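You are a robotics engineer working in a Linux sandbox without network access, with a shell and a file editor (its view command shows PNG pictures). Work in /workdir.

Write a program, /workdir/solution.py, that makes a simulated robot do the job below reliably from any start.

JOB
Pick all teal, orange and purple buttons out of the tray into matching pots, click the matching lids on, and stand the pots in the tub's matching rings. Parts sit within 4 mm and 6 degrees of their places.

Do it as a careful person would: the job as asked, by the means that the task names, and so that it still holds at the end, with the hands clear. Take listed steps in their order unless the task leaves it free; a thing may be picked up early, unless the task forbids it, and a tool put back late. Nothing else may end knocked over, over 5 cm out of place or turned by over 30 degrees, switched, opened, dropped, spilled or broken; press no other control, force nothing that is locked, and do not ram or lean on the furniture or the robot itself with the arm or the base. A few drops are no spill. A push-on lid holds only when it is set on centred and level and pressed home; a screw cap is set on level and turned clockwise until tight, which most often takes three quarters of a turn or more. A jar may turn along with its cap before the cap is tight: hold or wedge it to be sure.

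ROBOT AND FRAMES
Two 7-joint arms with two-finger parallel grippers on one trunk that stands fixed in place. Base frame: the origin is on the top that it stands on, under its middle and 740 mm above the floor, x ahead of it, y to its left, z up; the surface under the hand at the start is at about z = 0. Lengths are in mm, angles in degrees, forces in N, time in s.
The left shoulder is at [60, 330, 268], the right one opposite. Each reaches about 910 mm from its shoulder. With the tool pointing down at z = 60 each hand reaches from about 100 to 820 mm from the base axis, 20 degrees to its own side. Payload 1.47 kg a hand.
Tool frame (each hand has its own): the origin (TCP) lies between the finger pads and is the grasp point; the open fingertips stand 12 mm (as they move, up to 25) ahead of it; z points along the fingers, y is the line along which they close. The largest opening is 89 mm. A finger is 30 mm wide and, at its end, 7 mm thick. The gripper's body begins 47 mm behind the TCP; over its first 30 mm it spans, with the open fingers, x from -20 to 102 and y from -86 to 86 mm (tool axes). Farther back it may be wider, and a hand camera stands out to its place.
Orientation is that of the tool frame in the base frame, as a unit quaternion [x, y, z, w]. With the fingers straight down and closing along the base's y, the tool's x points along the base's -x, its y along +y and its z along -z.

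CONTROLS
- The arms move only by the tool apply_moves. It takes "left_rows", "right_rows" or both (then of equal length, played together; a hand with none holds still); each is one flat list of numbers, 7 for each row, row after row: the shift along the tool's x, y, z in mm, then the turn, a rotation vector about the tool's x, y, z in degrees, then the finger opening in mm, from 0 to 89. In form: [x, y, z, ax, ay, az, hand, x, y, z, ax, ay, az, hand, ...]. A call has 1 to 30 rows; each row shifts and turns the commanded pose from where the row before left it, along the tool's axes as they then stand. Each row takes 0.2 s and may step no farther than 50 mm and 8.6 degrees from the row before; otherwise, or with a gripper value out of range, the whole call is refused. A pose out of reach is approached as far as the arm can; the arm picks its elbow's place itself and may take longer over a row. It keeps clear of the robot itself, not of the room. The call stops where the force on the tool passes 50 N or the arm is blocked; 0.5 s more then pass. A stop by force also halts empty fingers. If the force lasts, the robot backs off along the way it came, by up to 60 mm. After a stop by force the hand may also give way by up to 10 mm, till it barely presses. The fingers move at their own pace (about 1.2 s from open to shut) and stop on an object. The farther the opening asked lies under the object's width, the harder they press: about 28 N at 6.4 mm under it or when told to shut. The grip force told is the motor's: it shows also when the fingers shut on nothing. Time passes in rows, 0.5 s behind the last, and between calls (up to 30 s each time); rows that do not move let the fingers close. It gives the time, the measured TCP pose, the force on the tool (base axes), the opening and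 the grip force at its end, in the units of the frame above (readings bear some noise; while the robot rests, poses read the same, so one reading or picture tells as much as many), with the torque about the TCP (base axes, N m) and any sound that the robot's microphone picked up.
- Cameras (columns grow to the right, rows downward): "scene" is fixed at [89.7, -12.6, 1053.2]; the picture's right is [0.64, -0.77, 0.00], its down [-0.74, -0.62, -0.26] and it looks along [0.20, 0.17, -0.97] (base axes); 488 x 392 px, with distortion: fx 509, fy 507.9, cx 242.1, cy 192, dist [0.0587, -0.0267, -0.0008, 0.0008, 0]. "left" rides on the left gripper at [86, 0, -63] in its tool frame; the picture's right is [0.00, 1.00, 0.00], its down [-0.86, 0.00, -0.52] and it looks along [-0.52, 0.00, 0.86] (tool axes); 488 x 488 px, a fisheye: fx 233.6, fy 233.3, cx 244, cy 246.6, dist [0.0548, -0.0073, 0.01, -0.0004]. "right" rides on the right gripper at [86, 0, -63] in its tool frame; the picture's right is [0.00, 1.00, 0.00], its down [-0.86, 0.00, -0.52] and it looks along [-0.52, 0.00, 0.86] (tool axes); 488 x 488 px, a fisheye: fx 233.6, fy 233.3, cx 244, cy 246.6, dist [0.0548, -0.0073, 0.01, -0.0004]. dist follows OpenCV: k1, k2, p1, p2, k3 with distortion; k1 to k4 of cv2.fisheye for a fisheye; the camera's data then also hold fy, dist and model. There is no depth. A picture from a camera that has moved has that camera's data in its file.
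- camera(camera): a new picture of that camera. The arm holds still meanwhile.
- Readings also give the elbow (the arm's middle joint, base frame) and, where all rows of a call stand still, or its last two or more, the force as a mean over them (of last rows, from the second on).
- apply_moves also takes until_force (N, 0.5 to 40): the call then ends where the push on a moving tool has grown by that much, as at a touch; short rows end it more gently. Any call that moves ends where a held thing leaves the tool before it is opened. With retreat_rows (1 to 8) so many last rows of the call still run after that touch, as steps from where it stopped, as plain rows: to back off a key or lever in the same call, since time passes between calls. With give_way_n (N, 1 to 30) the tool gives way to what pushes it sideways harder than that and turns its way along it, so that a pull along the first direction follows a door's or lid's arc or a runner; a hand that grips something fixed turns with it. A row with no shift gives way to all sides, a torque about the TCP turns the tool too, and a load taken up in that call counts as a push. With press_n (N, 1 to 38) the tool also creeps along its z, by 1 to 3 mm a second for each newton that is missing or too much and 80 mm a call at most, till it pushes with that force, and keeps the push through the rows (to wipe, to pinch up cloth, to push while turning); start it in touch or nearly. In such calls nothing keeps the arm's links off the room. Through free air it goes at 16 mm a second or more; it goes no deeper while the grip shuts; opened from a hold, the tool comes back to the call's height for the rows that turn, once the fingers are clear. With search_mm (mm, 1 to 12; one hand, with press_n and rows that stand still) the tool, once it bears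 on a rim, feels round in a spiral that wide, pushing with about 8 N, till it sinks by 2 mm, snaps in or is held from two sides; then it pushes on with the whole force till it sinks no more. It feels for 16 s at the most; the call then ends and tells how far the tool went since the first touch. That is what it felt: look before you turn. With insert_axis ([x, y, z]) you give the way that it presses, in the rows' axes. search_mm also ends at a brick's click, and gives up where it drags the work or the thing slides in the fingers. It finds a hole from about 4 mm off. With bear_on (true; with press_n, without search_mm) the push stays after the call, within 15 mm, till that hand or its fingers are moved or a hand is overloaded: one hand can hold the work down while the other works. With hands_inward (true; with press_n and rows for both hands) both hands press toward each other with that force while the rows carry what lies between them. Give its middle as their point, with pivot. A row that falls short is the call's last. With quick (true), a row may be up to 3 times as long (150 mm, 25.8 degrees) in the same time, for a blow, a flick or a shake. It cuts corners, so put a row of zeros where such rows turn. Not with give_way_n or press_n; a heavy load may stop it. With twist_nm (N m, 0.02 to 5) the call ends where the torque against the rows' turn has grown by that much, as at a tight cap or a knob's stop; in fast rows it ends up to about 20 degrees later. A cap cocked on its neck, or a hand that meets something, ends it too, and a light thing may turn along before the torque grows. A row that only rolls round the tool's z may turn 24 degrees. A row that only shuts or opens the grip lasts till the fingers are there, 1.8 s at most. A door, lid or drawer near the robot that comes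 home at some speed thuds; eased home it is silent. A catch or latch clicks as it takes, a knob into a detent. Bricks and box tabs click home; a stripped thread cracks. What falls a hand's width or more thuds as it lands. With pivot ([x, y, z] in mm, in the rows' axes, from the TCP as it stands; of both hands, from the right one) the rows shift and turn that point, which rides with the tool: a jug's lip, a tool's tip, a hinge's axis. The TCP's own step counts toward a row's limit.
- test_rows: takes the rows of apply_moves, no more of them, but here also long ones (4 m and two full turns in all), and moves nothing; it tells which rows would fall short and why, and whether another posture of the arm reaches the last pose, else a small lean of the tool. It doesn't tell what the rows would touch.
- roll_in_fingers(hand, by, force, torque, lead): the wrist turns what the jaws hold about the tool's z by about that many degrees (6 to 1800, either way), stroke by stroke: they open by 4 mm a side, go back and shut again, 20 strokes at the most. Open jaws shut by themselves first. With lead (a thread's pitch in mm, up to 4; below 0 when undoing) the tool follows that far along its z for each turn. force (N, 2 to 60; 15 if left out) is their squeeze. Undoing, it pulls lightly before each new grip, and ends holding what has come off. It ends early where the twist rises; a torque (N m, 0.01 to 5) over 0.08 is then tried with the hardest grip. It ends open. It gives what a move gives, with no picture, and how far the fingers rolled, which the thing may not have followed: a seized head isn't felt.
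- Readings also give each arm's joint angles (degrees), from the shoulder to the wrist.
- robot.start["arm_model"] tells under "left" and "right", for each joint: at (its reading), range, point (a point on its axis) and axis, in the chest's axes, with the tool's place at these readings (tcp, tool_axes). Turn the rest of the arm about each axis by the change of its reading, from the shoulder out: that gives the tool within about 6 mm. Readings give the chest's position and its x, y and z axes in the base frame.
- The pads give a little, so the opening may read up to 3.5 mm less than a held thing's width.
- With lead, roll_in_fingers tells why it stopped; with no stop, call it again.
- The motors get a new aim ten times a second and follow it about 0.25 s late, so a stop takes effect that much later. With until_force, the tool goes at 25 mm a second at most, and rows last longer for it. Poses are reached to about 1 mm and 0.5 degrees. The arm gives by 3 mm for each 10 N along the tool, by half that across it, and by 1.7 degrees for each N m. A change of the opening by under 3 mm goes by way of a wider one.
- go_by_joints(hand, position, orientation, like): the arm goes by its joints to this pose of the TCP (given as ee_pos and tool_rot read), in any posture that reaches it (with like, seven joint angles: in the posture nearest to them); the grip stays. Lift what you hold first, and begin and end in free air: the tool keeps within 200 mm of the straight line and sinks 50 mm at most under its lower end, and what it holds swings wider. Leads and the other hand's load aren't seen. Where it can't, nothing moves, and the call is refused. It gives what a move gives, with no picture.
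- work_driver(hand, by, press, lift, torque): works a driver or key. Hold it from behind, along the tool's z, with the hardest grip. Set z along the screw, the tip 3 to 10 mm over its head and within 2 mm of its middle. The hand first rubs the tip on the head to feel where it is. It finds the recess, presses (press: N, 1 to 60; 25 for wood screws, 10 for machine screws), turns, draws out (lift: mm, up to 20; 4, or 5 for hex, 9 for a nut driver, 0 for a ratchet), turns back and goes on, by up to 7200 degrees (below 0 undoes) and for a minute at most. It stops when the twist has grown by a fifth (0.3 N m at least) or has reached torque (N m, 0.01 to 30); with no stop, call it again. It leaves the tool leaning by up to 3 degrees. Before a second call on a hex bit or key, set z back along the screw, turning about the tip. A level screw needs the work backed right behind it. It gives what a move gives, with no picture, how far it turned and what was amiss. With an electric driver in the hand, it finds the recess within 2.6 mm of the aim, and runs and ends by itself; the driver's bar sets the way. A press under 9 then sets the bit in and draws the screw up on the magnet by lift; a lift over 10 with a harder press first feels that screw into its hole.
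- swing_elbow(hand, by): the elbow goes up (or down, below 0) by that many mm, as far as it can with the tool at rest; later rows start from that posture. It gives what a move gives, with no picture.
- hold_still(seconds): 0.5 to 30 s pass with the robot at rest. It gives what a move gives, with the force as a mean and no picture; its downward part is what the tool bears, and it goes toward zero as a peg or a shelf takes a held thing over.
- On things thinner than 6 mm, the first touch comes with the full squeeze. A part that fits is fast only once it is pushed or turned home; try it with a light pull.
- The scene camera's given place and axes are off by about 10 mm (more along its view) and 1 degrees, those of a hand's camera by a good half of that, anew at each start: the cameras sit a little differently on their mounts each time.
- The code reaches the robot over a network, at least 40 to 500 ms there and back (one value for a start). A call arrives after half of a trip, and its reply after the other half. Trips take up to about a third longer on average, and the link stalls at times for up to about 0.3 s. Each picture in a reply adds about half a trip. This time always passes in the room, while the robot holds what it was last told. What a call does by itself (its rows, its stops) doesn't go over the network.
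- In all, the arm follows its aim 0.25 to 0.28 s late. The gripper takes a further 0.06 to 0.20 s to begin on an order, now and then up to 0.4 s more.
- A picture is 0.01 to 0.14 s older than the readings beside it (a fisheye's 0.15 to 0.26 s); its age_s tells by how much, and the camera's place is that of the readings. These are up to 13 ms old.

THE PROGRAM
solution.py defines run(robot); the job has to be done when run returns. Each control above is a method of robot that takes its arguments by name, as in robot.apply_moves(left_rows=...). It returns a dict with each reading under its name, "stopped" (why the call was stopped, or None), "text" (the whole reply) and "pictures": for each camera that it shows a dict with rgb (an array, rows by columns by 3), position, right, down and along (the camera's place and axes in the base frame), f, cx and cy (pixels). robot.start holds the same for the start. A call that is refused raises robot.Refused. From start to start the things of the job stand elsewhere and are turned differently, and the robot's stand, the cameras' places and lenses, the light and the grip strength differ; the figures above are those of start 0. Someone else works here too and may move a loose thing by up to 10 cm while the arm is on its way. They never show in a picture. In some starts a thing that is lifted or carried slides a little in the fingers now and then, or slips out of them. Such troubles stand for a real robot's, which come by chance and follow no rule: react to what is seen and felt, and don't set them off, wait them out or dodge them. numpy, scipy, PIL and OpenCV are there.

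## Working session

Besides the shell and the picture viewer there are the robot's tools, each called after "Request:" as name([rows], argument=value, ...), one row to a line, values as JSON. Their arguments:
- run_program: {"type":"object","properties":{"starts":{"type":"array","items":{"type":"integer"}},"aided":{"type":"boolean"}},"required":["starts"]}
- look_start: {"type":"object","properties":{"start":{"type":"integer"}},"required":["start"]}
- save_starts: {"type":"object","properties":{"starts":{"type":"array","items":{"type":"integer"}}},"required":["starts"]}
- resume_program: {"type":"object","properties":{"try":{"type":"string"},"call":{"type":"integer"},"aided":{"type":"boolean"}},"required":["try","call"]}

Start 0 reads:
time_s: 0.0
left_ee_pos: [406.0, 484.7, 349.3]
left_tool_rot: [0.0, 1.0, 0.0, 0.0]
left_force: [-0.5, -0.5, -0.4]
left_torque: [0.0, 0.0, -0.02]
left_gripper_width: 88.8
left_gripper_force: 0.0
left_joint angles: [-42.5, -19.9, 15.0, 116.2, 5.1, 83.1, 151.1]
left_elbow: [28.5, 284.8, 561.8]
right_ee_pos: [524.5, -49.1, 341.4]
right_tool_rot: [0.0, 1.0, 0.0, 0.0]
right_force: [-1.0, 0.5, -0.2]
right_torque: [0.0, -0.01, 0.01]
right_gripper_width: 88.8
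right_gripper_force: 0.1
right_joint angles: [3.6, 15.5, 33.5, 81.5, -8.5, 85.5, -143.3]
right_elbow: [174.5, -292.4, 539.0]
chest position: [0.1, 0.0, 268.1]
chest axes: [[1.0, 0.0004, 0.0], [-0.0004, 1.0, 0.0], [0.0, 0.0, 1.0]]
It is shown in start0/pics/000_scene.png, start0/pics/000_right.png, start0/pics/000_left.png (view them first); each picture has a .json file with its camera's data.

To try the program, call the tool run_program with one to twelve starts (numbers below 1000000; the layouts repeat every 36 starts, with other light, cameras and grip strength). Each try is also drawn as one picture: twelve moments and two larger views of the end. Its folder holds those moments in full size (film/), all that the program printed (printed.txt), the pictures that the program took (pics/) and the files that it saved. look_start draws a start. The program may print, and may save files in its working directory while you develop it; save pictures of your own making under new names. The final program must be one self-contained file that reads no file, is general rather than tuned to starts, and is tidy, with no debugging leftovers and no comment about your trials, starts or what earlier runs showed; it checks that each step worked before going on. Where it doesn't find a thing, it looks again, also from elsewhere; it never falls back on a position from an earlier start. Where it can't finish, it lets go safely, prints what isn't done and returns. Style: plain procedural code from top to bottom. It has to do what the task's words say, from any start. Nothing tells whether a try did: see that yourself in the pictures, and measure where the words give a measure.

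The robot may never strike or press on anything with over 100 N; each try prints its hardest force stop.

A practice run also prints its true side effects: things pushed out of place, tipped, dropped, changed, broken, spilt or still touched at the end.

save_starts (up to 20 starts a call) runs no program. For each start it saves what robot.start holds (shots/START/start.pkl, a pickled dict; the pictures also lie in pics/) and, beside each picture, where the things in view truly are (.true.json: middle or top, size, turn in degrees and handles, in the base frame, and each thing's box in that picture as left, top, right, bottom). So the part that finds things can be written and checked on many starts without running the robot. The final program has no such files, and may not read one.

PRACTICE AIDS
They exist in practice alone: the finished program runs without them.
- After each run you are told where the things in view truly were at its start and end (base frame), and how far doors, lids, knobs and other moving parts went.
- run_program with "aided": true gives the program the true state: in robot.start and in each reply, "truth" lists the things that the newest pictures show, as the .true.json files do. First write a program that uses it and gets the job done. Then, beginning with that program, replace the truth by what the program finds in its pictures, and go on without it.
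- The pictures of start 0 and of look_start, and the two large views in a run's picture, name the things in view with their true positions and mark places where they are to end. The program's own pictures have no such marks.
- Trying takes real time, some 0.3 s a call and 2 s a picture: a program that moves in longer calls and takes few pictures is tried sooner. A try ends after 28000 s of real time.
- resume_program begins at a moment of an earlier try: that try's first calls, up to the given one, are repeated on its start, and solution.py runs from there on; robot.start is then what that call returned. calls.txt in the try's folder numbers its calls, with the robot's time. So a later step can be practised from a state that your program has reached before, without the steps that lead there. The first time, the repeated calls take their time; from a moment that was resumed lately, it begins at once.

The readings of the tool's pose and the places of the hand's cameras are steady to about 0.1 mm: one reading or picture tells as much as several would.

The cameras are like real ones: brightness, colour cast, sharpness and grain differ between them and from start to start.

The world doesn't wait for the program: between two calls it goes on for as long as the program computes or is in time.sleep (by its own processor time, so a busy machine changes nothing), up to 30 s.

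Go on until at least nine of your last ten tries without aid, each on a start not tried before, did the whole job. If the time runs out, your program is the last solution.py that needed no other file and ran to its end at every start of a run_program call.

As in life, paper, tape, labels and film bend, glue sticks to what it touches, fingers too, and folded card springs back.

```bash
cd /workdir; ls -laR . | head -50; cat start0/pics/*.json; nproc; free -g; python3 -c "import cv2, numpy, scipy; print(cv2.__version__, numpy.__version__, scipy.__version__)"
```

```text
.:
total 16
drwxr-xr-x  4 agent agent 4096 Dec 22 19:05 .
drwxr-xr-x 22 root  root  4096 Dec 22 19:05 ..
drwxr-xr-x  2 agent agent 4096 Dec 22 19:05 pics
drwxr-xr-x  3 agent agent 4096 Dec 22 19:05 start0

./pics:
total 8
drwxr-xr-x 2 agent agent 4096 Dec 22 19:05 .
drwxr-xr-x 4 agent agent 4096 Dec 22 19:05 ..

./start0:
total 12
drwxr-xr-x 3 agent agent 4096 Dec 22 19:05 .
drwxr-xr-x 4 agent agent 4096 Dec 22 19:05 ..
drwxr-xr-x 2 agent agent 4096 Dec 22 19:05 pics

./start0/pics:
total 948
drwxr-xr-x 2 agent agent   4096 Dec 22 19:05 .
drwxr-xr-x 3 agent agent   4096 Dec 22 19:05 ..
-rw-r--r-- 1 agent agent    268 Jan  1  1970 000_left.json
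-rw-r--r-- 1 agent agent 336814 Jan  1  1970 000_left.png
-rw-r--r-- 1 agent agent    267 Jan  1  1970 000_right.json
-rw-r--r-- 1 agent agent 304278 Jan  1  1970 000_right.png
-rw-r--r-- 1 agent agent    273 Jan  1  1970 000_scene.json
-rw-r--r-- 1 agent agent 300435 Jan  1  1970 000_scene.png
{"position": [319.6, 485.0, 412.2], "right": [-0.0005, 1.0, -0.0001], "down": [0.8561, 0.0006, 0.5168], "along": [0.5168, 0.0002, -0.8561], "f": 233.6, "cx": 244.0, "cy": 246.6, "fy": 233.3, "dist": [0.0548, -0.0073, 0.01, -0.0004], "model": "fisheye", "age_s": 0.187}{"position": [437.7, -49.5, 405.0], "right": [-0.001, 1.0, -0.0003], "down": [0.8562, 0.0009, 0.5168], "along": [0.5168, 0.0002, -0.8562], "f": 233.6, "cx": 244.0, "cy": 246.6, "fy": 233.3, "dist": [0.0548, -0.0073, 0.01, -0.0004], "model": "fisheye", "age_s": 0.186}{"position": [89.7, -12.6, 1053.2], "right": [0.6433, -0.7656, 0.0], "down": [-0.739, -0.6209, -0.2616], "along": [0.2003, 0.1683, -0.9652], "f": 509.0, "cx": 242.1, "cy": 192.0, "fy": 507.9, "dist": [0.0587, -0.0267, -0.0008, 0.0008, 0], "model": "radial", "age_s": 0.035}2
               total        used        free      shared  buff/cache   available
Mem:               3           0           3           0           0           3
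Swap:              0           0           0
4.12.0 2.3.5 1.16.1
```

View /workdir/start0/pics/000_scene.png

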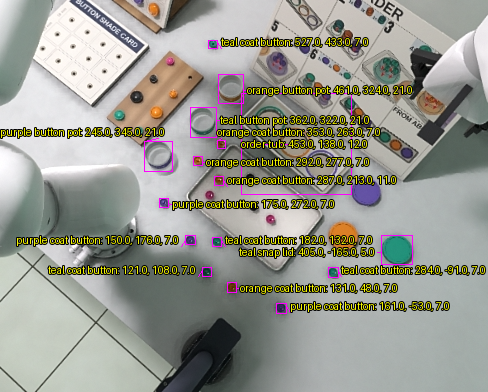

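View /workdir/start0/pics/000_right.png

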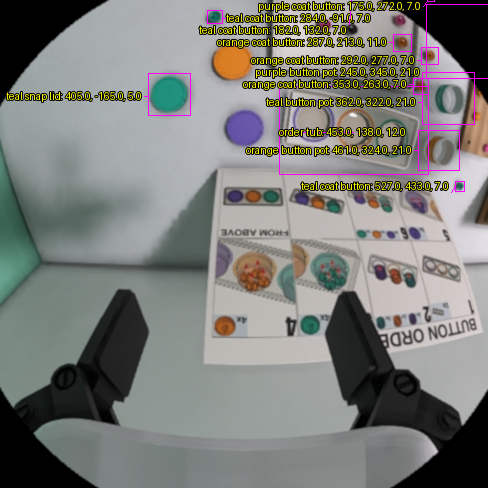

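View /workdir/start0/pics/000_left.png

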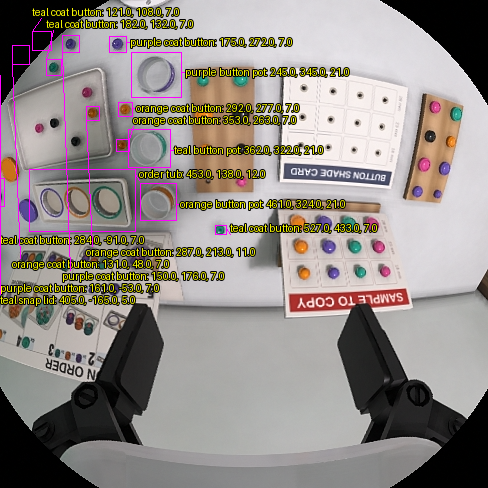

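Request:
save_starts(starts=[0,1,2,3,4,5,6,7,8,9,10,11,12,13,14,15,16,17,18,19])

```text
shots/0: start.pkl, pics/000_scene.true.json, pics/000_right.true.json, pics/000_left.true.json
shots/1: start.pkl, pics/000_scene.true.json, pics/000_right.true.json, pics/000_left.true.json
shots/2: start.pkl, pics/000_scene.true.json, pics/000_right.true.json, pics/000_left.true.json
shots/3: start.pkl, pics/000_scene.true.json, pics/000_right.true.json, pics/000_left.true.json
shots/4: start.pkl, pics/000_scene.true.json, pics/000_right.true.json, pics/000_left.true.json
shots/5: start.pkl, pics/000_scene.true.json, pics/000_right.true.json, pics/000_left.true.json
shots/6: start.pkl, pics/000_scene.true.json, pics/000_right.true.json, pics/000_left.true.json
shots/7: start.pkl, pics/000_scene.true.json, pics/000_right.true.json, pics/000_left.true.json
shots/8: start.pkl, pics/000_scene.true.json, pics/000_right.true.json, pics/000_left.true.json
shots/9: start.pkl, pics/000_scene.true.json, pics/000_right.true.json, pics/000_left.true.json
shots/10: start.pkl, pics/000_scene.true.json, pics/000_right.true.json, pics/000_left.true.json
shots/11: start.pkl, pics/000_scene.true.json, pics/000_right.true.json, pics/000_left.true.json
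shots/12: start.pkl, pics/000_scene.true.json, pics/000_right.true.json, pics/000_left.true.json
shots/13: start.pkl, pics/000_scene.true.json, pics/000_right.true.json, pics/000_left.true.json
shots/14: start.pkl, pics/000_scene.true.json, pics/000_right.true.json, pics/000_left.true.json
shots/15: start.pkl, pics/000_scene.true.json, pics/000_right.true.json, pics/000_left.true.json
shots/16: start.pkl, pics/000_scene.true.json, pics/000_right.true.json, pics/000_left.true.json
shots/17: start.pkl, pics/000_scene.true.json, pics/000_right.true.json, pics/000_left.true.json
shots/18: start.pkl, pics/000_scene.true.json, pics/000_right.true.json, pics/000_left.true.json
shots/19: start.pkl, pics/000_scene.true.json, pics/000_right.true.json, pics/000_left.true.json
```

Request:
save_starts(starts=[20,21,22,23,24,25,26,27,28,29,30,31,32,33,34,35])

```text
shots/20: start.pkl, pics/000_scene.true.json, pics/000_right.true.json, pics/000_left.true.json
shots/21: start.pkl, pics/000_scene.true.json, pics/000_right.true.json, pics/000_left.true.json
shots/22: start.pkl, pics/000_scene.true.json, pics/000_right.true.json, pics/000_left.true.json
shots/23: start.pkl, pics/000_scene.true.json, pics/000_right.true.json, pics/000_left.true.json
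shots/24: start.pkl, pics/000_scene.true.json, pics/000_right.true.json, pics/000_left.true.json
shots/25: start.pkl, pics/000_scene.true.json, pics/000_right.true.json, pics/000_left.true.json
shots/26: start.pkl, pics/000_scene.true.json, pics/000_right.true.json, pics/000_left.true.json
shots/27: start.pkl, pics/000_scene.true.json, pics/000_right.true.json, pics/000_left.true.json
shots/28: start.pkl, pics/000_scene.true.json, pics/000_right.true.json, pics/000_left.true.json
shots/29: start.pkl, pics/000_scene.true.json, pics/000_right.true.json, pics/000_left.true.json
shots/30: start.pkl, pics/000_scene.true.json, pics/000_right.true.json, pics/000_left.true.json
shots/31: start.pkl, pics/000_scene.true.json, pics/000_right.true.json, pics/000_left.true.json
shots/32: start.pkl, pics/000_scene.true.json, pics/000_right.true.json, pics/000_left.true.json
shots/33: start.pkl, pics/000_scene.true.json, pics/000_right.true.json, pics/000_left.true.json
shots/34: start.pkl, pics/000_scene.true.json, pics/000_right.true.json, pics/000_left.true.json
shots/35: start.pkl, pics/000_scene.true.json, pics/000_right.true.json, pics/000_left.true.json
```

```bash
cd /workdir; ls -R shots/0; cat shots/0/pics/000_scene.true.json; echo; python3 -c "
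import pickle
s=pickle.load(open('shots/0/start.pkl','rb'))
for k,v in s.items():
    if k=='pictures':
        for c,p in v.items(): print(c,{a:(b if a!='rgb' else b.shape) for a,b in p.items()})
    else: print(k,':',v)
"; pip list 2>/dev/null
```

```text
shots/0:
pics
start.pkl

shots/0/pics:
000_left.json
000_left.png
000_left.true.json
000_right.json
000_right.png
000_right.true.json
000_scene.json
000_scene.png
000_scene.true.json
{"time_s": 0.0, "things": [{"name": "order tub", "centre": [453.0, 138.0, 12.0], "size": [244.0, 98.0, 24.0], "yaw": -94.0, "tilt": 0, "foot_top_z": [0.0, 24.0], "box": [241, 93, 351, 194]}, {"name": "teal button pot", "centre": [362.0, 322.0, 21.0], "size": [54.0, 54.0, 42.0], "yaw": 1.0, "tilt": 0, "foot_top_z": [0.0, 42.0], "box": [190, 107, 216, 137]}, {"name": "teal coat button", "centre": [527.0, 433.0, 7.0], "size": [19.0, 19.0, 14.0], "yaw": 89.0, "tilt": 0, "foot_top_z": [0.0, 15.0], "box": [208, 40, 217, 48]}, {"name": "teal coat button", "centre": [284.0, -91.0, 7.0], "size": [19.0, 19.0, 14.0], "yaw": 112.0, "tilt": 0, "foot_top_z": [0.0, 15.0], "box": [328, 267, 338, 277]}, {"name": "teal coat button", "centre": [182.0, 132.0, 7.0], "size": [19.0, 19.0, 14.0], "yaw": -171.0, "tilt": 0, "foot_top_z": [0.0, 15.0], "box": [212, 237, 221, 246]}, {"name": "teal coat button", "centre": [121.0, 108.0, 7.0], "size": [19.0, 19.0, 14.0], "yaw": 119.0, "tilt": 0, "foot_top_z": [0.0, 15.0], "box": [202, 267, 211, 276]}, {"name": "orange button pot", "centre": [461.0, 324.0, 21.0], "size": [54.0, 54.0, 42.0], "yaw": -89.0, "tilt": 0, "foot_top_z": [0.0, 42.0], "box": [218, 74, 243, 103]}, {"name": "orange coat button", "centre": [287.0, 213.0, 11.0], "size": [19.0, 19.0, 14.0], "yaw": 65.0, "tilt": 0, "foot_top_z": [4.0, 19.0], "box": [214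, 176, 223, 185]}, {"name": "orange coat button", "centre": [292.0, 277.0, 7.0], "size": [19.0, 19.0, 14.0], "yaw": 124.0, "tilt": 0, "foot_top_z": [0.0, 15.0], "box": [193, 156, 202, 165]}, {"name": "orange coat button", "centre": [353.0, 263.0, 7.0], "size": [19.0, 19.0, 14.0], "yaw": -101.0, "tilt": 0, "foot_top_z": [0.0, 15.0], "box": [217, 140, 225, 148]}, {"name": "orange coat button", "centre": [131.0, 48.0, 7.0], "size": [19.0, 19.0, 14.0], "yaw": -24.0, "tilt": 0, "foot_top_z": [0.0, 15.0], "box": [227, 282, 236, 292]}, {"name": "purple button pot", "centre": [245.0, 345.0, 21.0], "size": [54.0, 54.0, 42.0], "yaw": -68.0, "tilt": 0, "foot_top_z": [0.0, 42.0], "box": [144, 141, 172, 171]}, {"name": "purple coat button", "centre": [150.0, 176.0, 7.0], "size": [19.0, 19.0, 14.0], "yaw": 168.0, "tilt": 0, "foot_top_z": [0.0, 15.0], "box": [185, 235, 195, 244]}, {"name": "purple coat button", "centre": [175.0, 272.0, 7.0], "size": [19.0, 19.0, 14.0], "yaw": -152.0, "tilt": 0, "foot_top_z": [0.0, 15.0], "box": [159, 198, 168, 207]}, {"name": "purple coat button", "centre": [161.0, -53.0, 7.0], "size": [19.0, 19.0, 14.0], "yaw": 8.0, "tilt": 0, "foot_top_z": [0.0, 15.0], "box": [276, 303, 286, 313]}, {"name": "teal snap lid", "centre": [405.0, -165.0, 5.0], "size": [59.0, 59.0, 10.0], "yaw": 141.0, "tilt": 0, "foot_top_z": [0.0, 11.0], "box": [381, 235, 412, 264]}]}
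stopped : None
text : time_s: 0.0
left_ee_pos: [406.0, 484.7, 349.3]
left_tool_rot: [0.0, 1.0, 0.0, 0.0]
left_force: [-0.5, -0.5, -0.4]
left_torque: [0.0, 0.0, -0.02]
left_gripper_width: 88.8
left_gripper_force: 0.0
left_joint angles: [-42.5, -19.9, 15.0, 116.2, 5.1, 83.1, 151.1]
left_elbow: [28.5, 284.8, 561.8]
right_ee_pos: [524.5, -49.1, 341.4]
right_tool_rot: [0.0, 1.0, 0.0, 0.0]
right_force: [-1.0, 0.5, -0.2]
right_torque: [0.0, -0.01, 0.01]
right_gripper_width: 88.8
right_gripper_force: 0.1
right_joint angles: [3.6, 15.5, 33.5, 81.5, -8.5, 85.5, -143.3]
right_elbow: [174.5, -292.4, 539.0]
chest position: [0.1, 0.0, 268.1]
chest axes: [[1.0, 0.0004, 0.0], [-0.0004, 1.0, 0.0], [0.0, 0.0, 1.0]]
time_s : 0.0
left_ee_pos : [406.0, 484.7, 349.3]
left_tool_rot : [0.0, 1.0, 0.0, 0.0]
left_force : [-0.5, -0.5, -0.4]
left_torque : [0.0, 0.0, -0.02]
left_gripper_width : 88.8
left_gripper_force : 0.0
left_joint angles : [-42.5, -19.9, 15.0, 116.2, 5.1, 83.1, 151.1]
left_elbow : [28.5, 284.8, 561.8]
right_ee_pos : [524.5, -49.1, 341.4]
right_tool_rot : [0.0, 1.0, 0.0, 0.0]
right_force : [-1.0, 0.5, -0.2]
right_torque : [0.0, -0.01, 0.01]
right_gripper_width : 88.8
right_gripper_force : 0.1
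right_joint angles : [3.6, 15.5, 33.5, 81.5, -8.5, 85.5, -143.3]
right_elbow : [174.5, -292.4, 539.0]
chest position : [0.1, 0.0, 268.1]
chest axes : [[1.0, 0.0004, 0.0], [-0.0004, 1.0, 0.0], [0.0, 0.0, 1.0]]
scene {'position': array([  89.7,  -12.6, 1053.2]), 'right': array([ 0.6433, -0.7656,  0.    ]), 'down': array([-0.739 , -0.6209, -0.2616]), 'along': array([ 0.2003,  0.1683, -0.9652]), 'f': 509.0, 'cx': 242.1, 'cy': 192.0, 'fy': 507.9, 'dist': array([ 0.0587, -0.0267, -0.0008,  0.0008,  0.    ]), 'model': 'radial', 'age_s': 0.035, 'rgb': (392, 488, 3)}
right {'position': array([437.7, -49.5, 405. ]), 'right': array([-1.e-03,  1.e+00, -3.e-04]), 'down': array([0.8562, 0.0009, 0.5168]), 'along': array([ 5.168e-01,  2.000e-04, -8.562e-01]), 'f': 233.6, 'cx': 244.0, 'cy': 246.6, 'fy': 233.3, 'dist': array([ 0.0548, -0.0073,  0.01  , -0.0004]), 'model': 'fisheye', 'age_s': 0.186, 'rgb': (488, 488, 3)}
left {'position': array([319.6, 485. , 412.2]), 'right': array([-5.e-04,  1.e+00, -1.e-04]), 'down': array([8.561e-01, 6.000e-04, 5.168e-01]), 'along': array([ 5.168e-01,  2.000e-04, -8.561e-01]), 'f': 233.6, 'cx': 244.0, 'cy': 246.6, 'fy': 233.3, 'dist': array([ 0.0548, -0.0073,  0.01  , -0.0004]), 'model': 'fisheye', 'age_s': 0.187, 'rgb': (488, 488, 3)}
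arm_model : {'left': {'at': [-42.46, -19.95, 14.99, 116.25, 5.1, 83.1, 151.07], 'range': [[-175.0, 175.0], [-116.0, 118.0], [-175.0, 175.0], [-3.0, 181.0], [-175.0, 175.0], [-95.0, 178.0], [-175.0, 175.0]], 'point': [[60.0, 330.0, 0.0], [60.0, 330.0, 0.0], [-13.7, 262.5, 275.5], [30.6, 284.7, 292.8], [339.6, 447.7, 328.2], [339.6, 447.7, 328.2], [406.1, 484.5, 231.2]], 'axis': [[0.0, 0.0, -1.0], [-0.6751, 0.7377, 0.0], [0.2517, 0.2303, -0.94], [-0.4728, 0.8767, 0.0882], [-0.8687, -0.4806, 0.1202], [-0.4841, 0.875, 0.0], [0.0, 0.0001, 1.0]], 'slides': [False, False, False, False, False, False, False], 'tcp': [406.1, 484.5, 81.4], 'tool_axes': [[-1.0, -0.0004, 0.0], [-0.0004, 1.0, -0.0001], [0.0, -0.0001, -1.0]]}, 'right': {'at': [3.55, 15.47, 33.5, 81.54, -8.49, 85.51, -143.27], 'range': [[-175.0, 175.0], [-116.0, 118.0], [-175.0, 175.0], [-3.0, 181.0], [-175.0, 175.0], [-95.0, 178.0], [-175.0, 175.0]], 'point': [[60.0, -330.0, 0.0], [60.0, -330.0, 0.0], [138.0, -325.2, 282.4], [178.3, -293.6, 270.7], [463.5, -94.9, 320.4], [463.5, -94.9, 320.4], [524.4, -49.4, 223.4]], 'axis': [[0.0, 0.0, 1.0], [-0.062, 0.9981, 0.0], [0.2662, 0.0165, 0.9638], [-0.5826, 0.7993, 0.1472], [0.7988, 0.5966, -0.0782], [-0.5984, 0.8012, 0.0], [0.0001, 0.0001, -1.0]], 'slides': [False, False, False, False, False, False, False], 'tcp': [524.4, -49.4, 73.6], 'tool_axes': [[-1.0, -0.0004, -0.0001], [-0.0004, 1.0, 0.0001], [0.0001, 0.0001, -1.0]]}}
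```

```bash
cd /workdir; mkdir -p tmp; cat > up.py <<'E'
import sys,cv2,numpy as np
def up(p,s=2): return cv2.resize(cv2.imread(p),None,fx=s,fy=s,interpolation=cv2.INTER_CUBIC)
if __name__=='__main__':
    cv2.imwrite(sys.argv[2],up(sys.argv[1],float(sys.argv[3]) if len(sys.argv)>3 else 2))
E
python3 up.py shots/0/pics/000_scene.png tmp/a.png 3;python3 up.py shots/0/pics/000_right.png tmp/b.png 2.5;python3 up.py shots/0/pics/000_left.png tmp/c.png 2.5
python3 - <<'E'
import json
for s in range(36):
    T={}
    for c in ['scene','left','right']:
        for t in json.load(open(f'shots/{s}/pics/000_{c}.true.json'))['things']:
            T[(t['name'],tuple(t['centre']))]=t
    from collections import Counter
    print(s,dict(Counter(k[0] for k in T)))
    if s<3:
        for k,t in sorted(T.items()): print('   ',{a:b for a,b in t.items() if a!='box'})
E
```

```text
0 {'order tub': 1, 'teal button pot': 1, 'teal coat button': 4, 'orange button pot': 1, 'orange coat button': 4, 'purple button pot': 1, 'purple coat button': 3, 'teal snap lid': 1}
    {'name': 'orange button pot', 'centre': [461.0, 324.0, 21.0], 'size': [54.0, 54.0, 42.0], 'yaw': -89.0, 'tilt': 0, 'foot_top_z': [0.0, 42.0]}
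    {'name': 'orange coat button', 'centre': [131.0, 48.0, 7.0], 'size': [19.0, 19.0, 14.0], 'yaw': -24.0, 'tilt': 0, 'foot_top_z': [0.0, 15.0]}
    {'name': 'orange coat button', 'centre': [287.0, 213.0, 11.0], 'size': [19.0, 19.0, 14.0], 'yaw': 65.0, 'tilt': 0, 'foot_top_z': [4.0, 19.0]}
    {'name': 'orange coat button', 'centre': [292.0, 277.0, 7.0], 'size': [19.0, 19.0, 14.0], 'yaw': 124.0, 'tilt': 0, 'foot_top_z': [0.0, 15.0]}
    {'name': 'orange coat button', 'centre': [353.0, 263.0, 7.0], 'size': [19.0, 19.0, 14.0], 'yaw': -101.0, 'tilt': 0, 'foot_top_z': [0.0, 15.0]}
    {'name': 'order tub', 'centre': [453.0, 138.0, 12.0], 'size': [244.0, 98.0, 24.0], 'yaw': -94.0, 'tilt': 0, 'foot_top_z': [0.0, 24.0]}
    {'name': 'purple button pot', 'centre': [245.0, 345.0, 21.0], 'size': [54.0, 54.0, 42.0], 'yaw': -68.0, 'tilt': 0, 'foot_top_z': [0.0, 42.0]}
    {'name': 'purple coat button', 'centre': [150.0, 176.0, 7.0], 'size': [19.0, 19.0, 14.0], 'yaw': 168.0, 'tilt': 0, 'foot_top_z': [0.0, 15.0]}
    {'name': 'purple coat button', 'centre': [161.0, -53.0, 7.0], 'size': [19.0, 19.0, 14.0], 'yaw': 8.0, 'tilt': 0, 'foot_top_z': [0.0, 15.0]}
    {'name': 'purple coat button', 'centre': [175.0, 272.0, 7.0], 'size': [19.0, 19.0, 14.0], 'yaw': -152.0, 'tilt': 0, 'foot_top_z': [0.0, 15.0]}
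    {'name': 'teal button pot', 'centre': [362.0, 322.0, 21.0], 'size': [54.0, 54.0, 42.0], 'yaw': 1.0, 'tilt': 0, 'foot_top_z': [0.0, 42.0]}
    {'name': 'teal coat button', 'centre': [121.0, 108.0, 7.0], 'size': [19.0, 19.0, 14.0], 'yaw': 119.0, 'tilt': 0, 'foot_top_z': [0.0, 15.0]}
    {'name': 'teal coat button', 'centre': [182.0, 132.0, 7.0], 'size': [19.0, 19.0, 14.0], 'yaw': -171.0, 'tilt': 0, 'foot_top_z': [0.0, 15.0]}
    {'name': 'teal coat button', 'centre': [284.0, -91.0, 7.0], 'size': [19.0, 19.0, 14.0], 'yaw': 112.0, 'tilt': 0, 'foot_top_z': [0.0, 15.0]}
    {'name': 'teal coat button', 'centre': [527.0, 433.0, 7.0], 'size': [19.0, 19.0, 14.0], 'yaw': 89.0, 'tilt': 0, 'foot_top_z': [0.0, 15.0]}
    {'name': 'teal snap lid', 'centre': [405.0, -165.0, 5.0], 'size': [59.0, 59.0, 10.0], 'yaw': 141.0, 'tilt': 0, 'foot_top_z': [0.0, 11.0]}
1 {'order tub': 1, 'teal button pot': 1, 'teal coat button': 4, 'orange button pot': 1, 'orange coat button': 4, 'purple button pot': 1, 'purple coat button': 3, 'teal snap lid': 1}
    {'name': 'orange button pot', 'centre': [483.0, 315.0, 21.0], 'size': [54.0, 54.0, 42.0], 'yaw': -178.0, 'tilt': 0, 'foot_top_z': [0.0, 42.0]}
    {'name': 'orange coat button', 'centre': [208.0, -14.0, 7.0], 'size': [19.0, 19.0, 14.0], 'yaw': -111.0, 'tilt': 0, 'foot_top_z': [0.0, 15.0]}
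    {'name': 'orange coat button', 'centre': [267.0, 340.0, 7.0], 'size': [19.0, 19.0, 14.0], 'yaw': 67.0, 'tilt': 0, 'foot_top_z': [0.0, 15.0]}
    {'name': 'orange coat button', 'centre': [276.0, 9.0, 11.0], 'size': [19.0, 19.0, 14.0], 'yaw': -16.0, 'tilt': 0, 'foot_top_z': [4.0, 19.0]}
    {'name': 'orange coat button', 'centre': [291.0, -100.0, 7.0], 'size': [19.0, 19.0, 14.0], 'yaw': -106.0, 'tilt': 0, 'foot_top_z': [0.0, 15.0]}
    {'name': 'order tub', 'centre': [445.0, 120.0, 12.0], 'size': [244.0, 98.0, 24.0], 'yaw': -90.0, 'tilt': 0, 'foot_top_z': [0.0, 24.0]}
    {'name': 'purple button pot', 'centre': [113.0, 224.0, 21.0], 'size': [54.0, 54.0, 42.0], 'yaw': -142.0, 'tilt': 0, 'foot_top_z': [0.0, 42.0]}
    {'name': 'purple coat button', 'centre': [250.0, 283.0, 7.0], 'size': [19.0, 19.0, 14.0], 'yaw': 128.0, 'tilt': 0, 'foot_top_z': [0.0, 15.0]}
    {'name': 'purple coat button', 'centre': [258.0, 175.0, 11.0], 'size': [19.0, 19.0, 14.0], 'yaw': -179.0, 'tilt': 0, 'foot_top_z': [4.0, 19.0]}
    {'name': 'purple coat button', 'centre': [283.0, -35.0, 7.0], 'size': [19.0, 19.0, 14.0], 'yaw': -28.0, 'tilt': 0, 'foot_top_z': [0.0, 15.0]}
    {'name': 'teal button pot', 'centre': [376.0, 338.0, 21.0], 'size': [54.0, 54.0, 42.0], 'yaw': -107.0, 'tilt': 0, 'foot_top_z': [0.0, 42.0]}
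    {'name': 'teal coat button', 'centre': [137.0, 153.0, 7.0], 'size': [19.0, 19.0, 14.0], 'yaw': 76.0, 'tilt': 0, 'foot_top_z': [0.0, 15.0]}
    {'name': 'teal coat button', 'centre': [151.0, -19.0, 7.0], 'size': [19.0, 19.0, 14.0], 'yaw': -127.0, 'tilt': 0, 'foot_top_z': [0.0, 15.0]}
    {'name': 'teal coat button', 'centre': [258.0, -177.0, 7.0], 'size': [19.0, 19.0, 14.0], 'yaw': -39.0, 'tilt': 0, 'foot_top_z': [0.0, 15.0]}
    {'name': 'teal coat button', 'centre': [586.0, 367.0, 7.0], 'size': [19.0, 19.0, 14.0], 'yaw': 144.0, 'tilt': 0, 'foot_top_z': [0.0, 15.0]}
    {'name': 'teal snap lid', 'centre': [363.0, -218.0, 5.0], 'size': [59.0, 59.0, 10.0], 'yaw': -112.0, 'tilt': 0, 'foot_top_z': [0.0, 11.0]}
2 {'order tub': 1, 'teal button pot': 1, 'teal coat button': 4, 'orange button pot': 1, 'orange coat button': 4, 'purple button pot': 1, 'purple coat button': 3, 'teal snap lid': 1}
    {'name': 'orange button pot', 'centre': [458.0, 139.0, 21.0], 'size': [54.0, 54.0, 42.0], 'yaw': -16.0, 'tilt': 0, 'foot_top_z': [0.0, 42.0]}
    {'name': 'orange coat button', 'centre': [278.0, 58.0, 7.0], 'size': [19.0, 19.0, 14.0], 'yaw': -132.0, 'tilt': 0, 'foot_top_z': [0.0, 15.0]}
    {'name': 'orange coat button', 'centre': [284.0, -257.0, 7.0], 'size': [19.0, 19.0, 14.0], 'yaw': -71.0, 'tilt': 0, 'foot_top_z': [0.0, 15.0]}
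    {'name': 'orange coat button', 'centre': [306.0, -302.0, 7.0], 'size': [19.0, 19.0, 14.0], 'yaw': 174.0, 'tilt': 0, 'foot_top_z': [0.0, 15.0]}
    {'name': 'orange coat button', 'centre': [344.0, -256.0, 7.0], 'size': [19.0, 19.0, 14.0], 'yaw': -122.0, 'tilt': 0, 'foot_top_z': [0.0, 15.0]}
    {'name': 'order tub', 'centre': [455.0, -97.0, 12.0], 'size': [244.0, 98.0, 24.0], 'yaw': -92.0, 'tilt': 0, 'foot_top_z': [0.0, 24.0]}
    {'name': 'purple button pot', 'centre': [263.0, 137.0, 21.0], 'size': [54.0, 54.0, 42.0], 'yaw': 84.0, 'tilt': 0, 'foot_top_z': [0.0, 42.0]}
    {'name': 'purple coat button', 'centre': [132.0, 82.0, 7.0], 'size': [19.0, 19.0, 14.0], 'yaw': -30.0, 'tilt': 0, 'foot_top_z': [0.0, 15.0]}
    {'name': 'purple coat button', 'centre': [201.0, 135.0, 7.0], 'size': [19.0, 19.0, 14.0], 'yaw': 63.0, 'tilt': 0, 'foot_top_z': [0.0, 15.0]}
    {'name': 'purple coat button', 'centre': [229.0, -71.0, 11.0], 'size': [19.0, 19.0, 14.0], 'yaw': 17.0, 'tilt': 0, 'foot_top_z': [4.0, 19.0]}
    {'name': 'teal button pot', 'centre': [354.0, 93.0, 21.0], 'size': [54.0, 54.0, 42.0], 'yaw': 5.0, 'tilt': 0, 'foot_top_z': [0.0, 42.0]}
    {'name': 'teal coat button', 'centre': [160.0, -91.0, 7.0], 'size': [19.0, 19.0, 14.0], 'yaw': -80.0, 'tilt': 0, 'foot_top_z': [0.0, 15.0]}
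    {'name': 'teal coat button', 'centre': [164.0, -3.0, 7.0], 'size': [19.0, 19.0, 14.0], 'yaw': -111.0, 'tilt': 0, 'foot_top_z': [0.0, 15.0]}
    {'name': 'teal coat button', 'centre': [373.0, -297.0, 7.0], 'size': [19.0, 19.0, 14.0], 'yaw': -94.0, 'tilt': 0, 'foot_top_z': [0.0, 15.0]}
    {'name': 'teal coat button', 'centre': [420.0, -371.0, 7.0], 'size': [19.0, 19.0, 14.0], 'yaw': 150.0, 'tilt': 0, 'foot_top_z': [0.0, 15.0]}
    {'name': 'teal snap lid', 'centre': [202.0, -343.0, 5.0], 'size': [59.0, 59.0, 10.0], 'yaw': -87.0, 'tilt': 0, 'foot_top_z': [0.0, 11.0]}
3 {'order tub': 1, 'teal button pot': 1, 'teal coat button': 4, 'orange button pot': 1, 'orange coat button': 4, 'purple button pot': 1, 'purple coat button': 3, 'teal snap lid': 1}
4 {'order tub': 1, 'teal button pot': 1, 'teal coat button': 4, 'orange button pot': 1, 'orange coat button': 4, 'purple button pot': 1, 'purple coat button': 3, 'teal snap lid': 1}
5 {'order tub': 1, 'teal button pot': 1, 'teal coat button': 4, 'orange button pot': 1, 'orange coat button': 4, 'purple button pot': 1, 'purple coat button': 3, 'teal snap lid': 1}
6 {'order tub': 1, 'teal button pot': 1, 'teal coat button': 4, 'orange button pot': 1, 'orange coat button': 4, 'purple button pot': 1, 'purple coat button': 3, 'teal snap lid': 1}
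7 {'order tub': 1, 'teal button pot': 1, 'teal coat button': 4, 'orange button pot': 1, 'orange coat button': 4, 'purple button pot': 1, 'purple coat button': 3, 'teal snap lid': 1}
8 {'order tub': 1, 'teal button pot': 1, 'teal coat button': 4, 'orange button pot': 1, 'orange coat button': 4, 'purple button pot': 1, 'purple coat button': 3, 'teal snap lid': 1}
9 {'order tub': 1, 'teal button pot': 1, 'teal coat button': 4, 'orange button pot': 1, 'orange coat button': 4, 'purple button pot': 1, 'purple coat button': 3, 'teal snap lid': 1}
10 {'order tub': 1, 'teal button pot': 1, 'teal coat button': 4, 'orange button pot': 1, 'orange coat button': 4, 'purple button pot': 1, 'purple coat button': 3, 'teal snap lid': 1}
11 {'order tub': 1, 'teal button pot': 1, 'teal coat button': 4, 'orange button pot': 1, 'orange coat button': 4, 'purple button pot': 1, 'purple coat button': 3, 'teal snap lid': 1}
12 {'order tub': 1, 'teal button pot': 1, 'teal coat button': 4, 'orange button pot': 1, 'orange coat button': 4, 'purple button pot': 1, 'purple coat button': 3, 'teal snap lid': 1}
13 {'order tub': 1, 'teal button pot': 1, 'teal coat button': 4, 'orange button pot': 1, 'orange coat button': 4, 'purple button pot': 1, 'purple coat button': 3, 'teal snap lid': 1}
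14 {'order tub': 1, 'teal button pot': 1, 'teal coat button': 4, 'orange button pot': 1, 'orange coat button': 4, 'purple button pot': 1, 'purple coat button': 3, 'teal snap lid': 1}
15 {'order tub': 1, 'teal button pot': 1, 'teal coat button': 4, 'orange button pot': 1, 'orange coat button': 4, 'purple button pot': 1, 'purple coat button': 3, 'teal snap lid': 1}
16 {'order tub': 1, 'teal button pot': 1, 'teal coat button': 4, 'orange button pot': 1, 'orange coat button': 4, 'purple button pot': 1, 'purple coat button': 3, 'teal snap lid': 1}
17 {'order tub': 1, 'teal button pot': 1, 'teal coat button': 4, 'orange button pot': 1, 'orange coat button': 4, 'purple button pot': 1, 'purple coat button': 3, 'teal snap lid': 1}
18 {'order tub': 1, 'teal button pot': 1, 'teal coat button': 4, 'orange button pot': 1, 'orange coat button': 4, 'purple button pot': 1, 'purple coat button': 3, 'teal snap lid': 1}
19 {'order tub': 1, 'teal button pot': 1, 'teal coat button': 4, 'orange button pot': 1, 'orange coat button': 4, 'purple button pot': 1, 'purple coat button': 3, 'teal snap lid': 1}
20 {'order tub': 1, 'teal button pot': 1, 'teal coat button': 4, 'orange button pot': 1, 'orange coat button': 4, 'purple button pot': 1, 'purple coat button': 3, 'teal snap lid': 1}
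21 {'order tub': 1, 'teal button pot': 1, 'teal coat button': 4, 'orange button pot': 1, 'orange coat button': 4, 'purple button pot': 1, 'purple coat button': 3, 'teal snap lid': 1}
22 {'order tub': 1, 'teal button pot': 1, 'teal coat button': 4, 'orange button pot': 1, 'orange coat button': 4, 'purple button pot': 1, 'purple coat button': 3, 'teal snap lid': 1}
23 {'order tub': 1, 'teal button pot': 1, 'teal coat button': 4, 'orange button pot': 1, 'orange coat button': 4, 'purple button pot': 1, 'purple coat button': 3, 'teal snap lid': 1}
24 {'order tub': 1, 'teal button pot': 1, 'teal coat button': 4, 'orange button pot': 1, 'orange coat button': 4, 'purple button pot': 1, 'purple coat button': 3, 'teal snap lid': 1}
25 {'order tub': 1, 'teal button pot': 1, 'teal coat button': 4, 'orange button pot': 1, 'orange coat button': 4, 'purple button pot': 1, 'purple coat button': 3, 'teal snap lid': 1}
26 {'order tub': 1, 'teal button pot': 1, 'teal coat button': 4, 'orange button pot': 1, 'orange coat button': 4, 'purple button pot': 1, 'purple coat button': 3, 'teal snap lid': 1}
27 {'order tub': 1, 'teal button pot': 1, 'teal coat button': 4, 'orange button pot': 1, 'orange coat button': 4, 'purple button pot': 1, 'purple coat button': 3, 'teal snap lid': 1}
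28 {'order tub': 1, 'teal button pot': 1, 'teal coat button': 4, 'orange button pot': 1, 'orange coat button': 4, 'purple button pot': 1, 'purple coat button': 3, 'teal snap lid': 1}
29 {'order tub': 1, 'teal button pot': 1, 'teal coat button': 4, 'orange button pot': 1, 'orange coat button': 4, 'purple button pot': 1, 'purple coat button': 3, 'teal snap lid': 1}
30 {'order tub': 1, 'teal button pot': 1, 'teal coat button': 4, 'orange button pot': 1, 'orange coat button': 4, 'purple button pot': 1, 'purple coat button': 3, 'teal snap lid': 1}
31 {'order tub': 1, 'teal button pot': 1, 'teal coat button': 4, 'orange button pot': 1, 'orange coat button': 4, 'purple button pot': 1, 'purple coat button': 3, 'teal snap lid': 1}
32 {'order tub': 1, 'teal button pot': 1, 'teal coat button': 4, 'orange button pot': 1, 'orange coat button': 4, 'purple button pot': 1, 'purple coat button': 3, 'teal snap lid': 1}
33 {'order tub': 1, 'teal button pot': 1, 'teal coat button': 4, 'orange button pot': 1, 'orange coat button': 4, 'purple button pot': 1, 'purple coat button': 3, 'teal snap lid': 1}
34 {'order tub': 1, 'teal button pot': 1, 'teal coat button': 4, 'orange button pot': 1, 'orange coat button': 4, 'purple button pot': 1, 'purple coat button': 3, 'teal snap lid': 1}
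35 {'order tub': 1, 'teal button pot': 1, 'teal coat button': 4, 'orange button pot': 1, 'orange coat button': 4, 'purple button pot': 1, 'purple coat button': 3, 'teal snap lid': 1}
```

View /workdir/tmp/a.png

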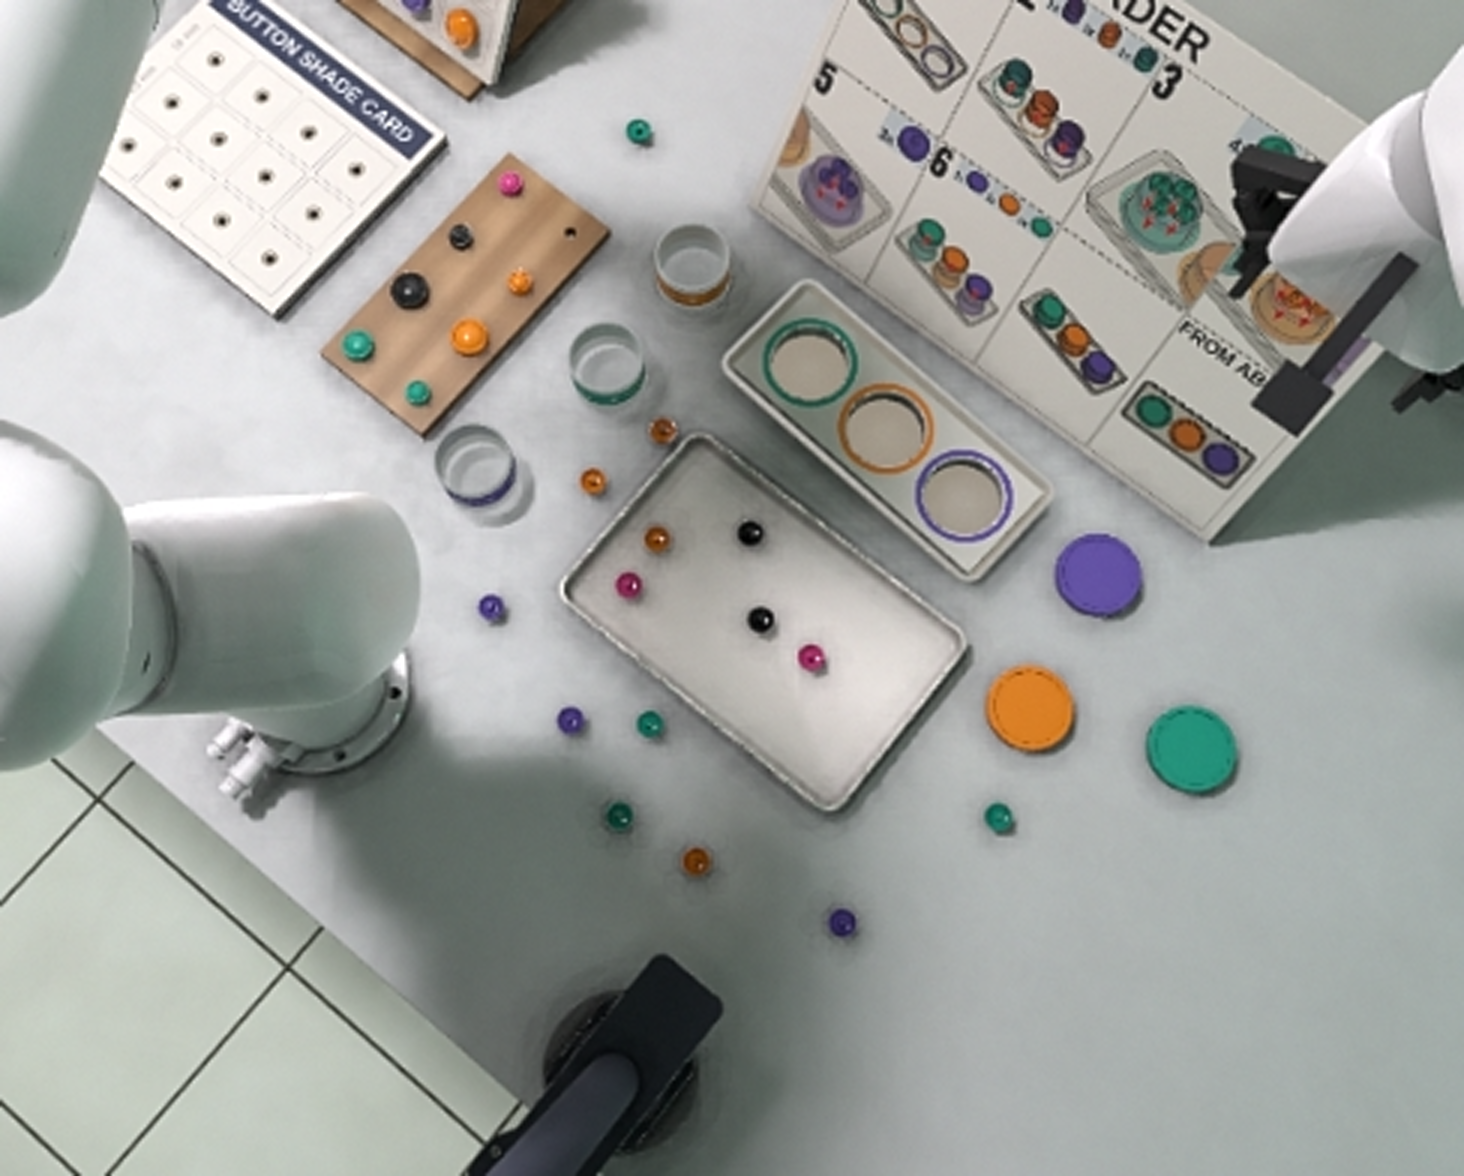

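View /workdir/tmp/b.png

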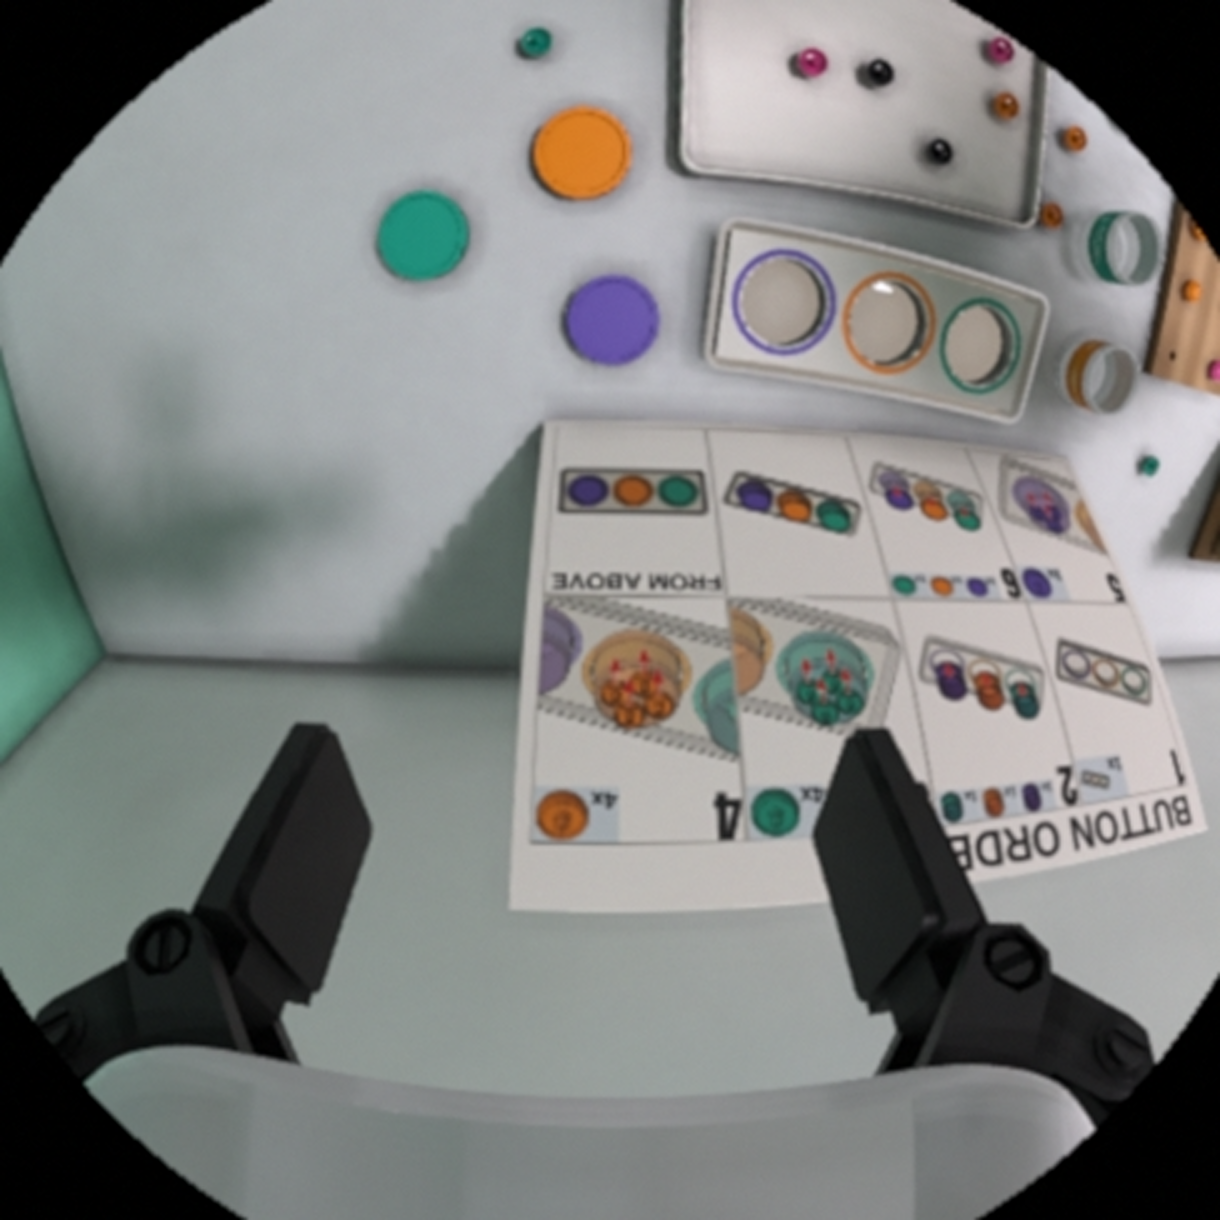

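View /workdir/tmp/c.png

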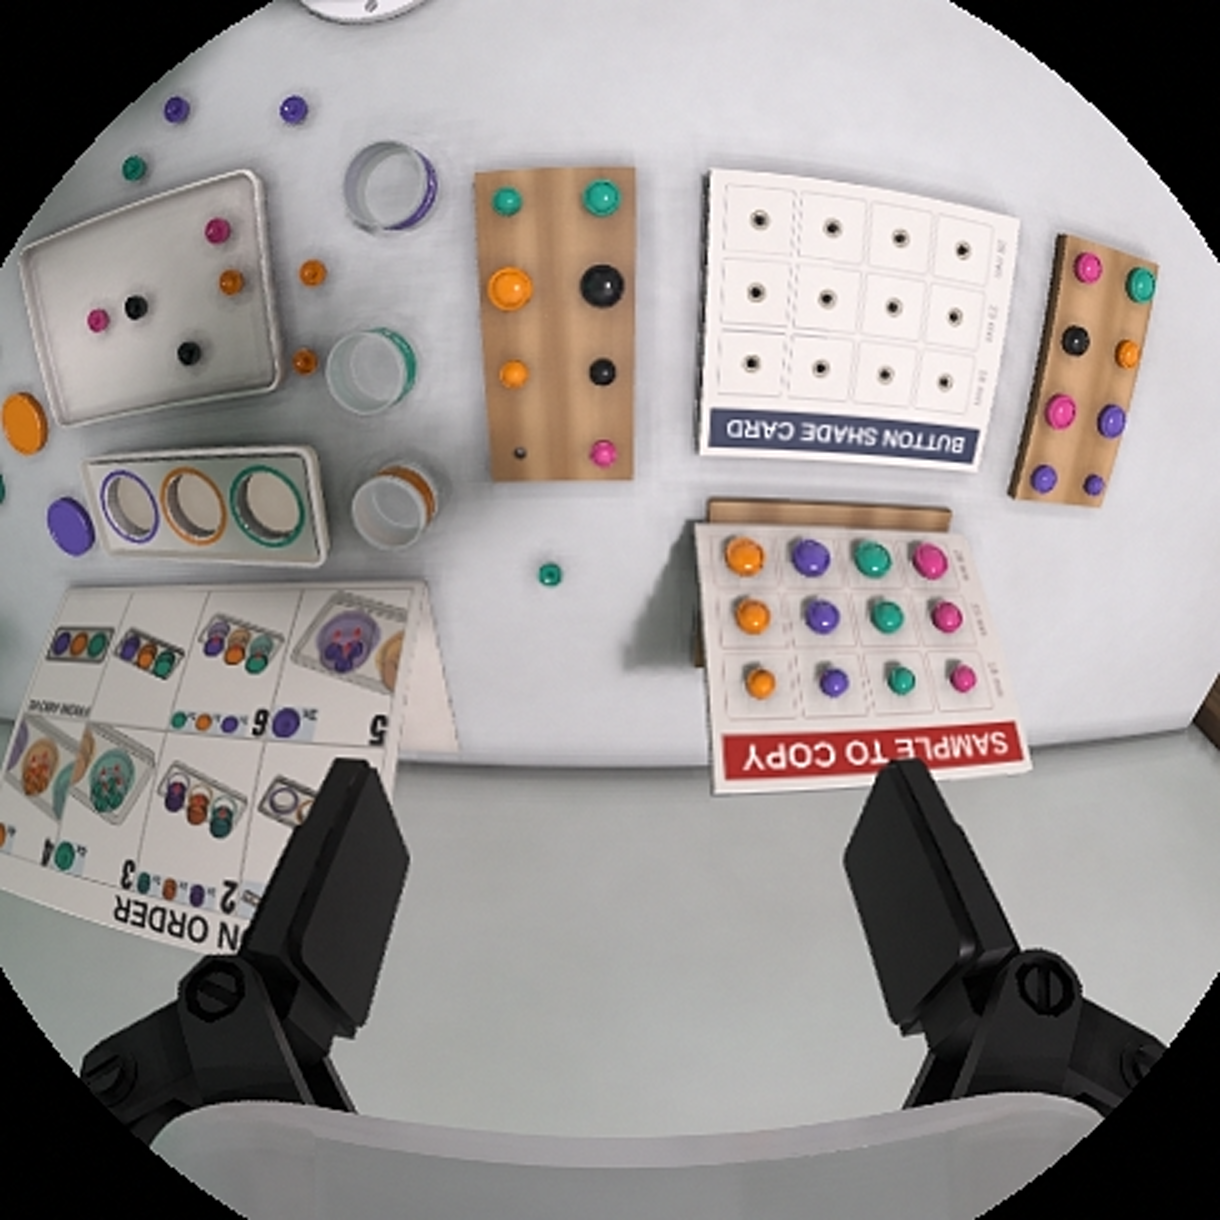

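```bash
cd /workdir; python3 - <<'E'
import cv2,numpy as np
for k in range(3):
    ims=[]
    for s in range(12*k,12*k+12):
        im=cv2.imread(f'shots/{s}/pics/000_scene.png'); cv2.putText(im,str(s),(5,20),0,0.7,(0,0,255),2); 
        if im.shape!=(392,488,3): print(s,im.shape)
        ims.append(cv2.resize(im,(488,392)))
    cv2.imwrite(f'tmp/m{k}.png',np.vstack([np.hstack(ims[i*4:i*4+4]) for i in range(3)]))
E
```

```text
(no output)
```

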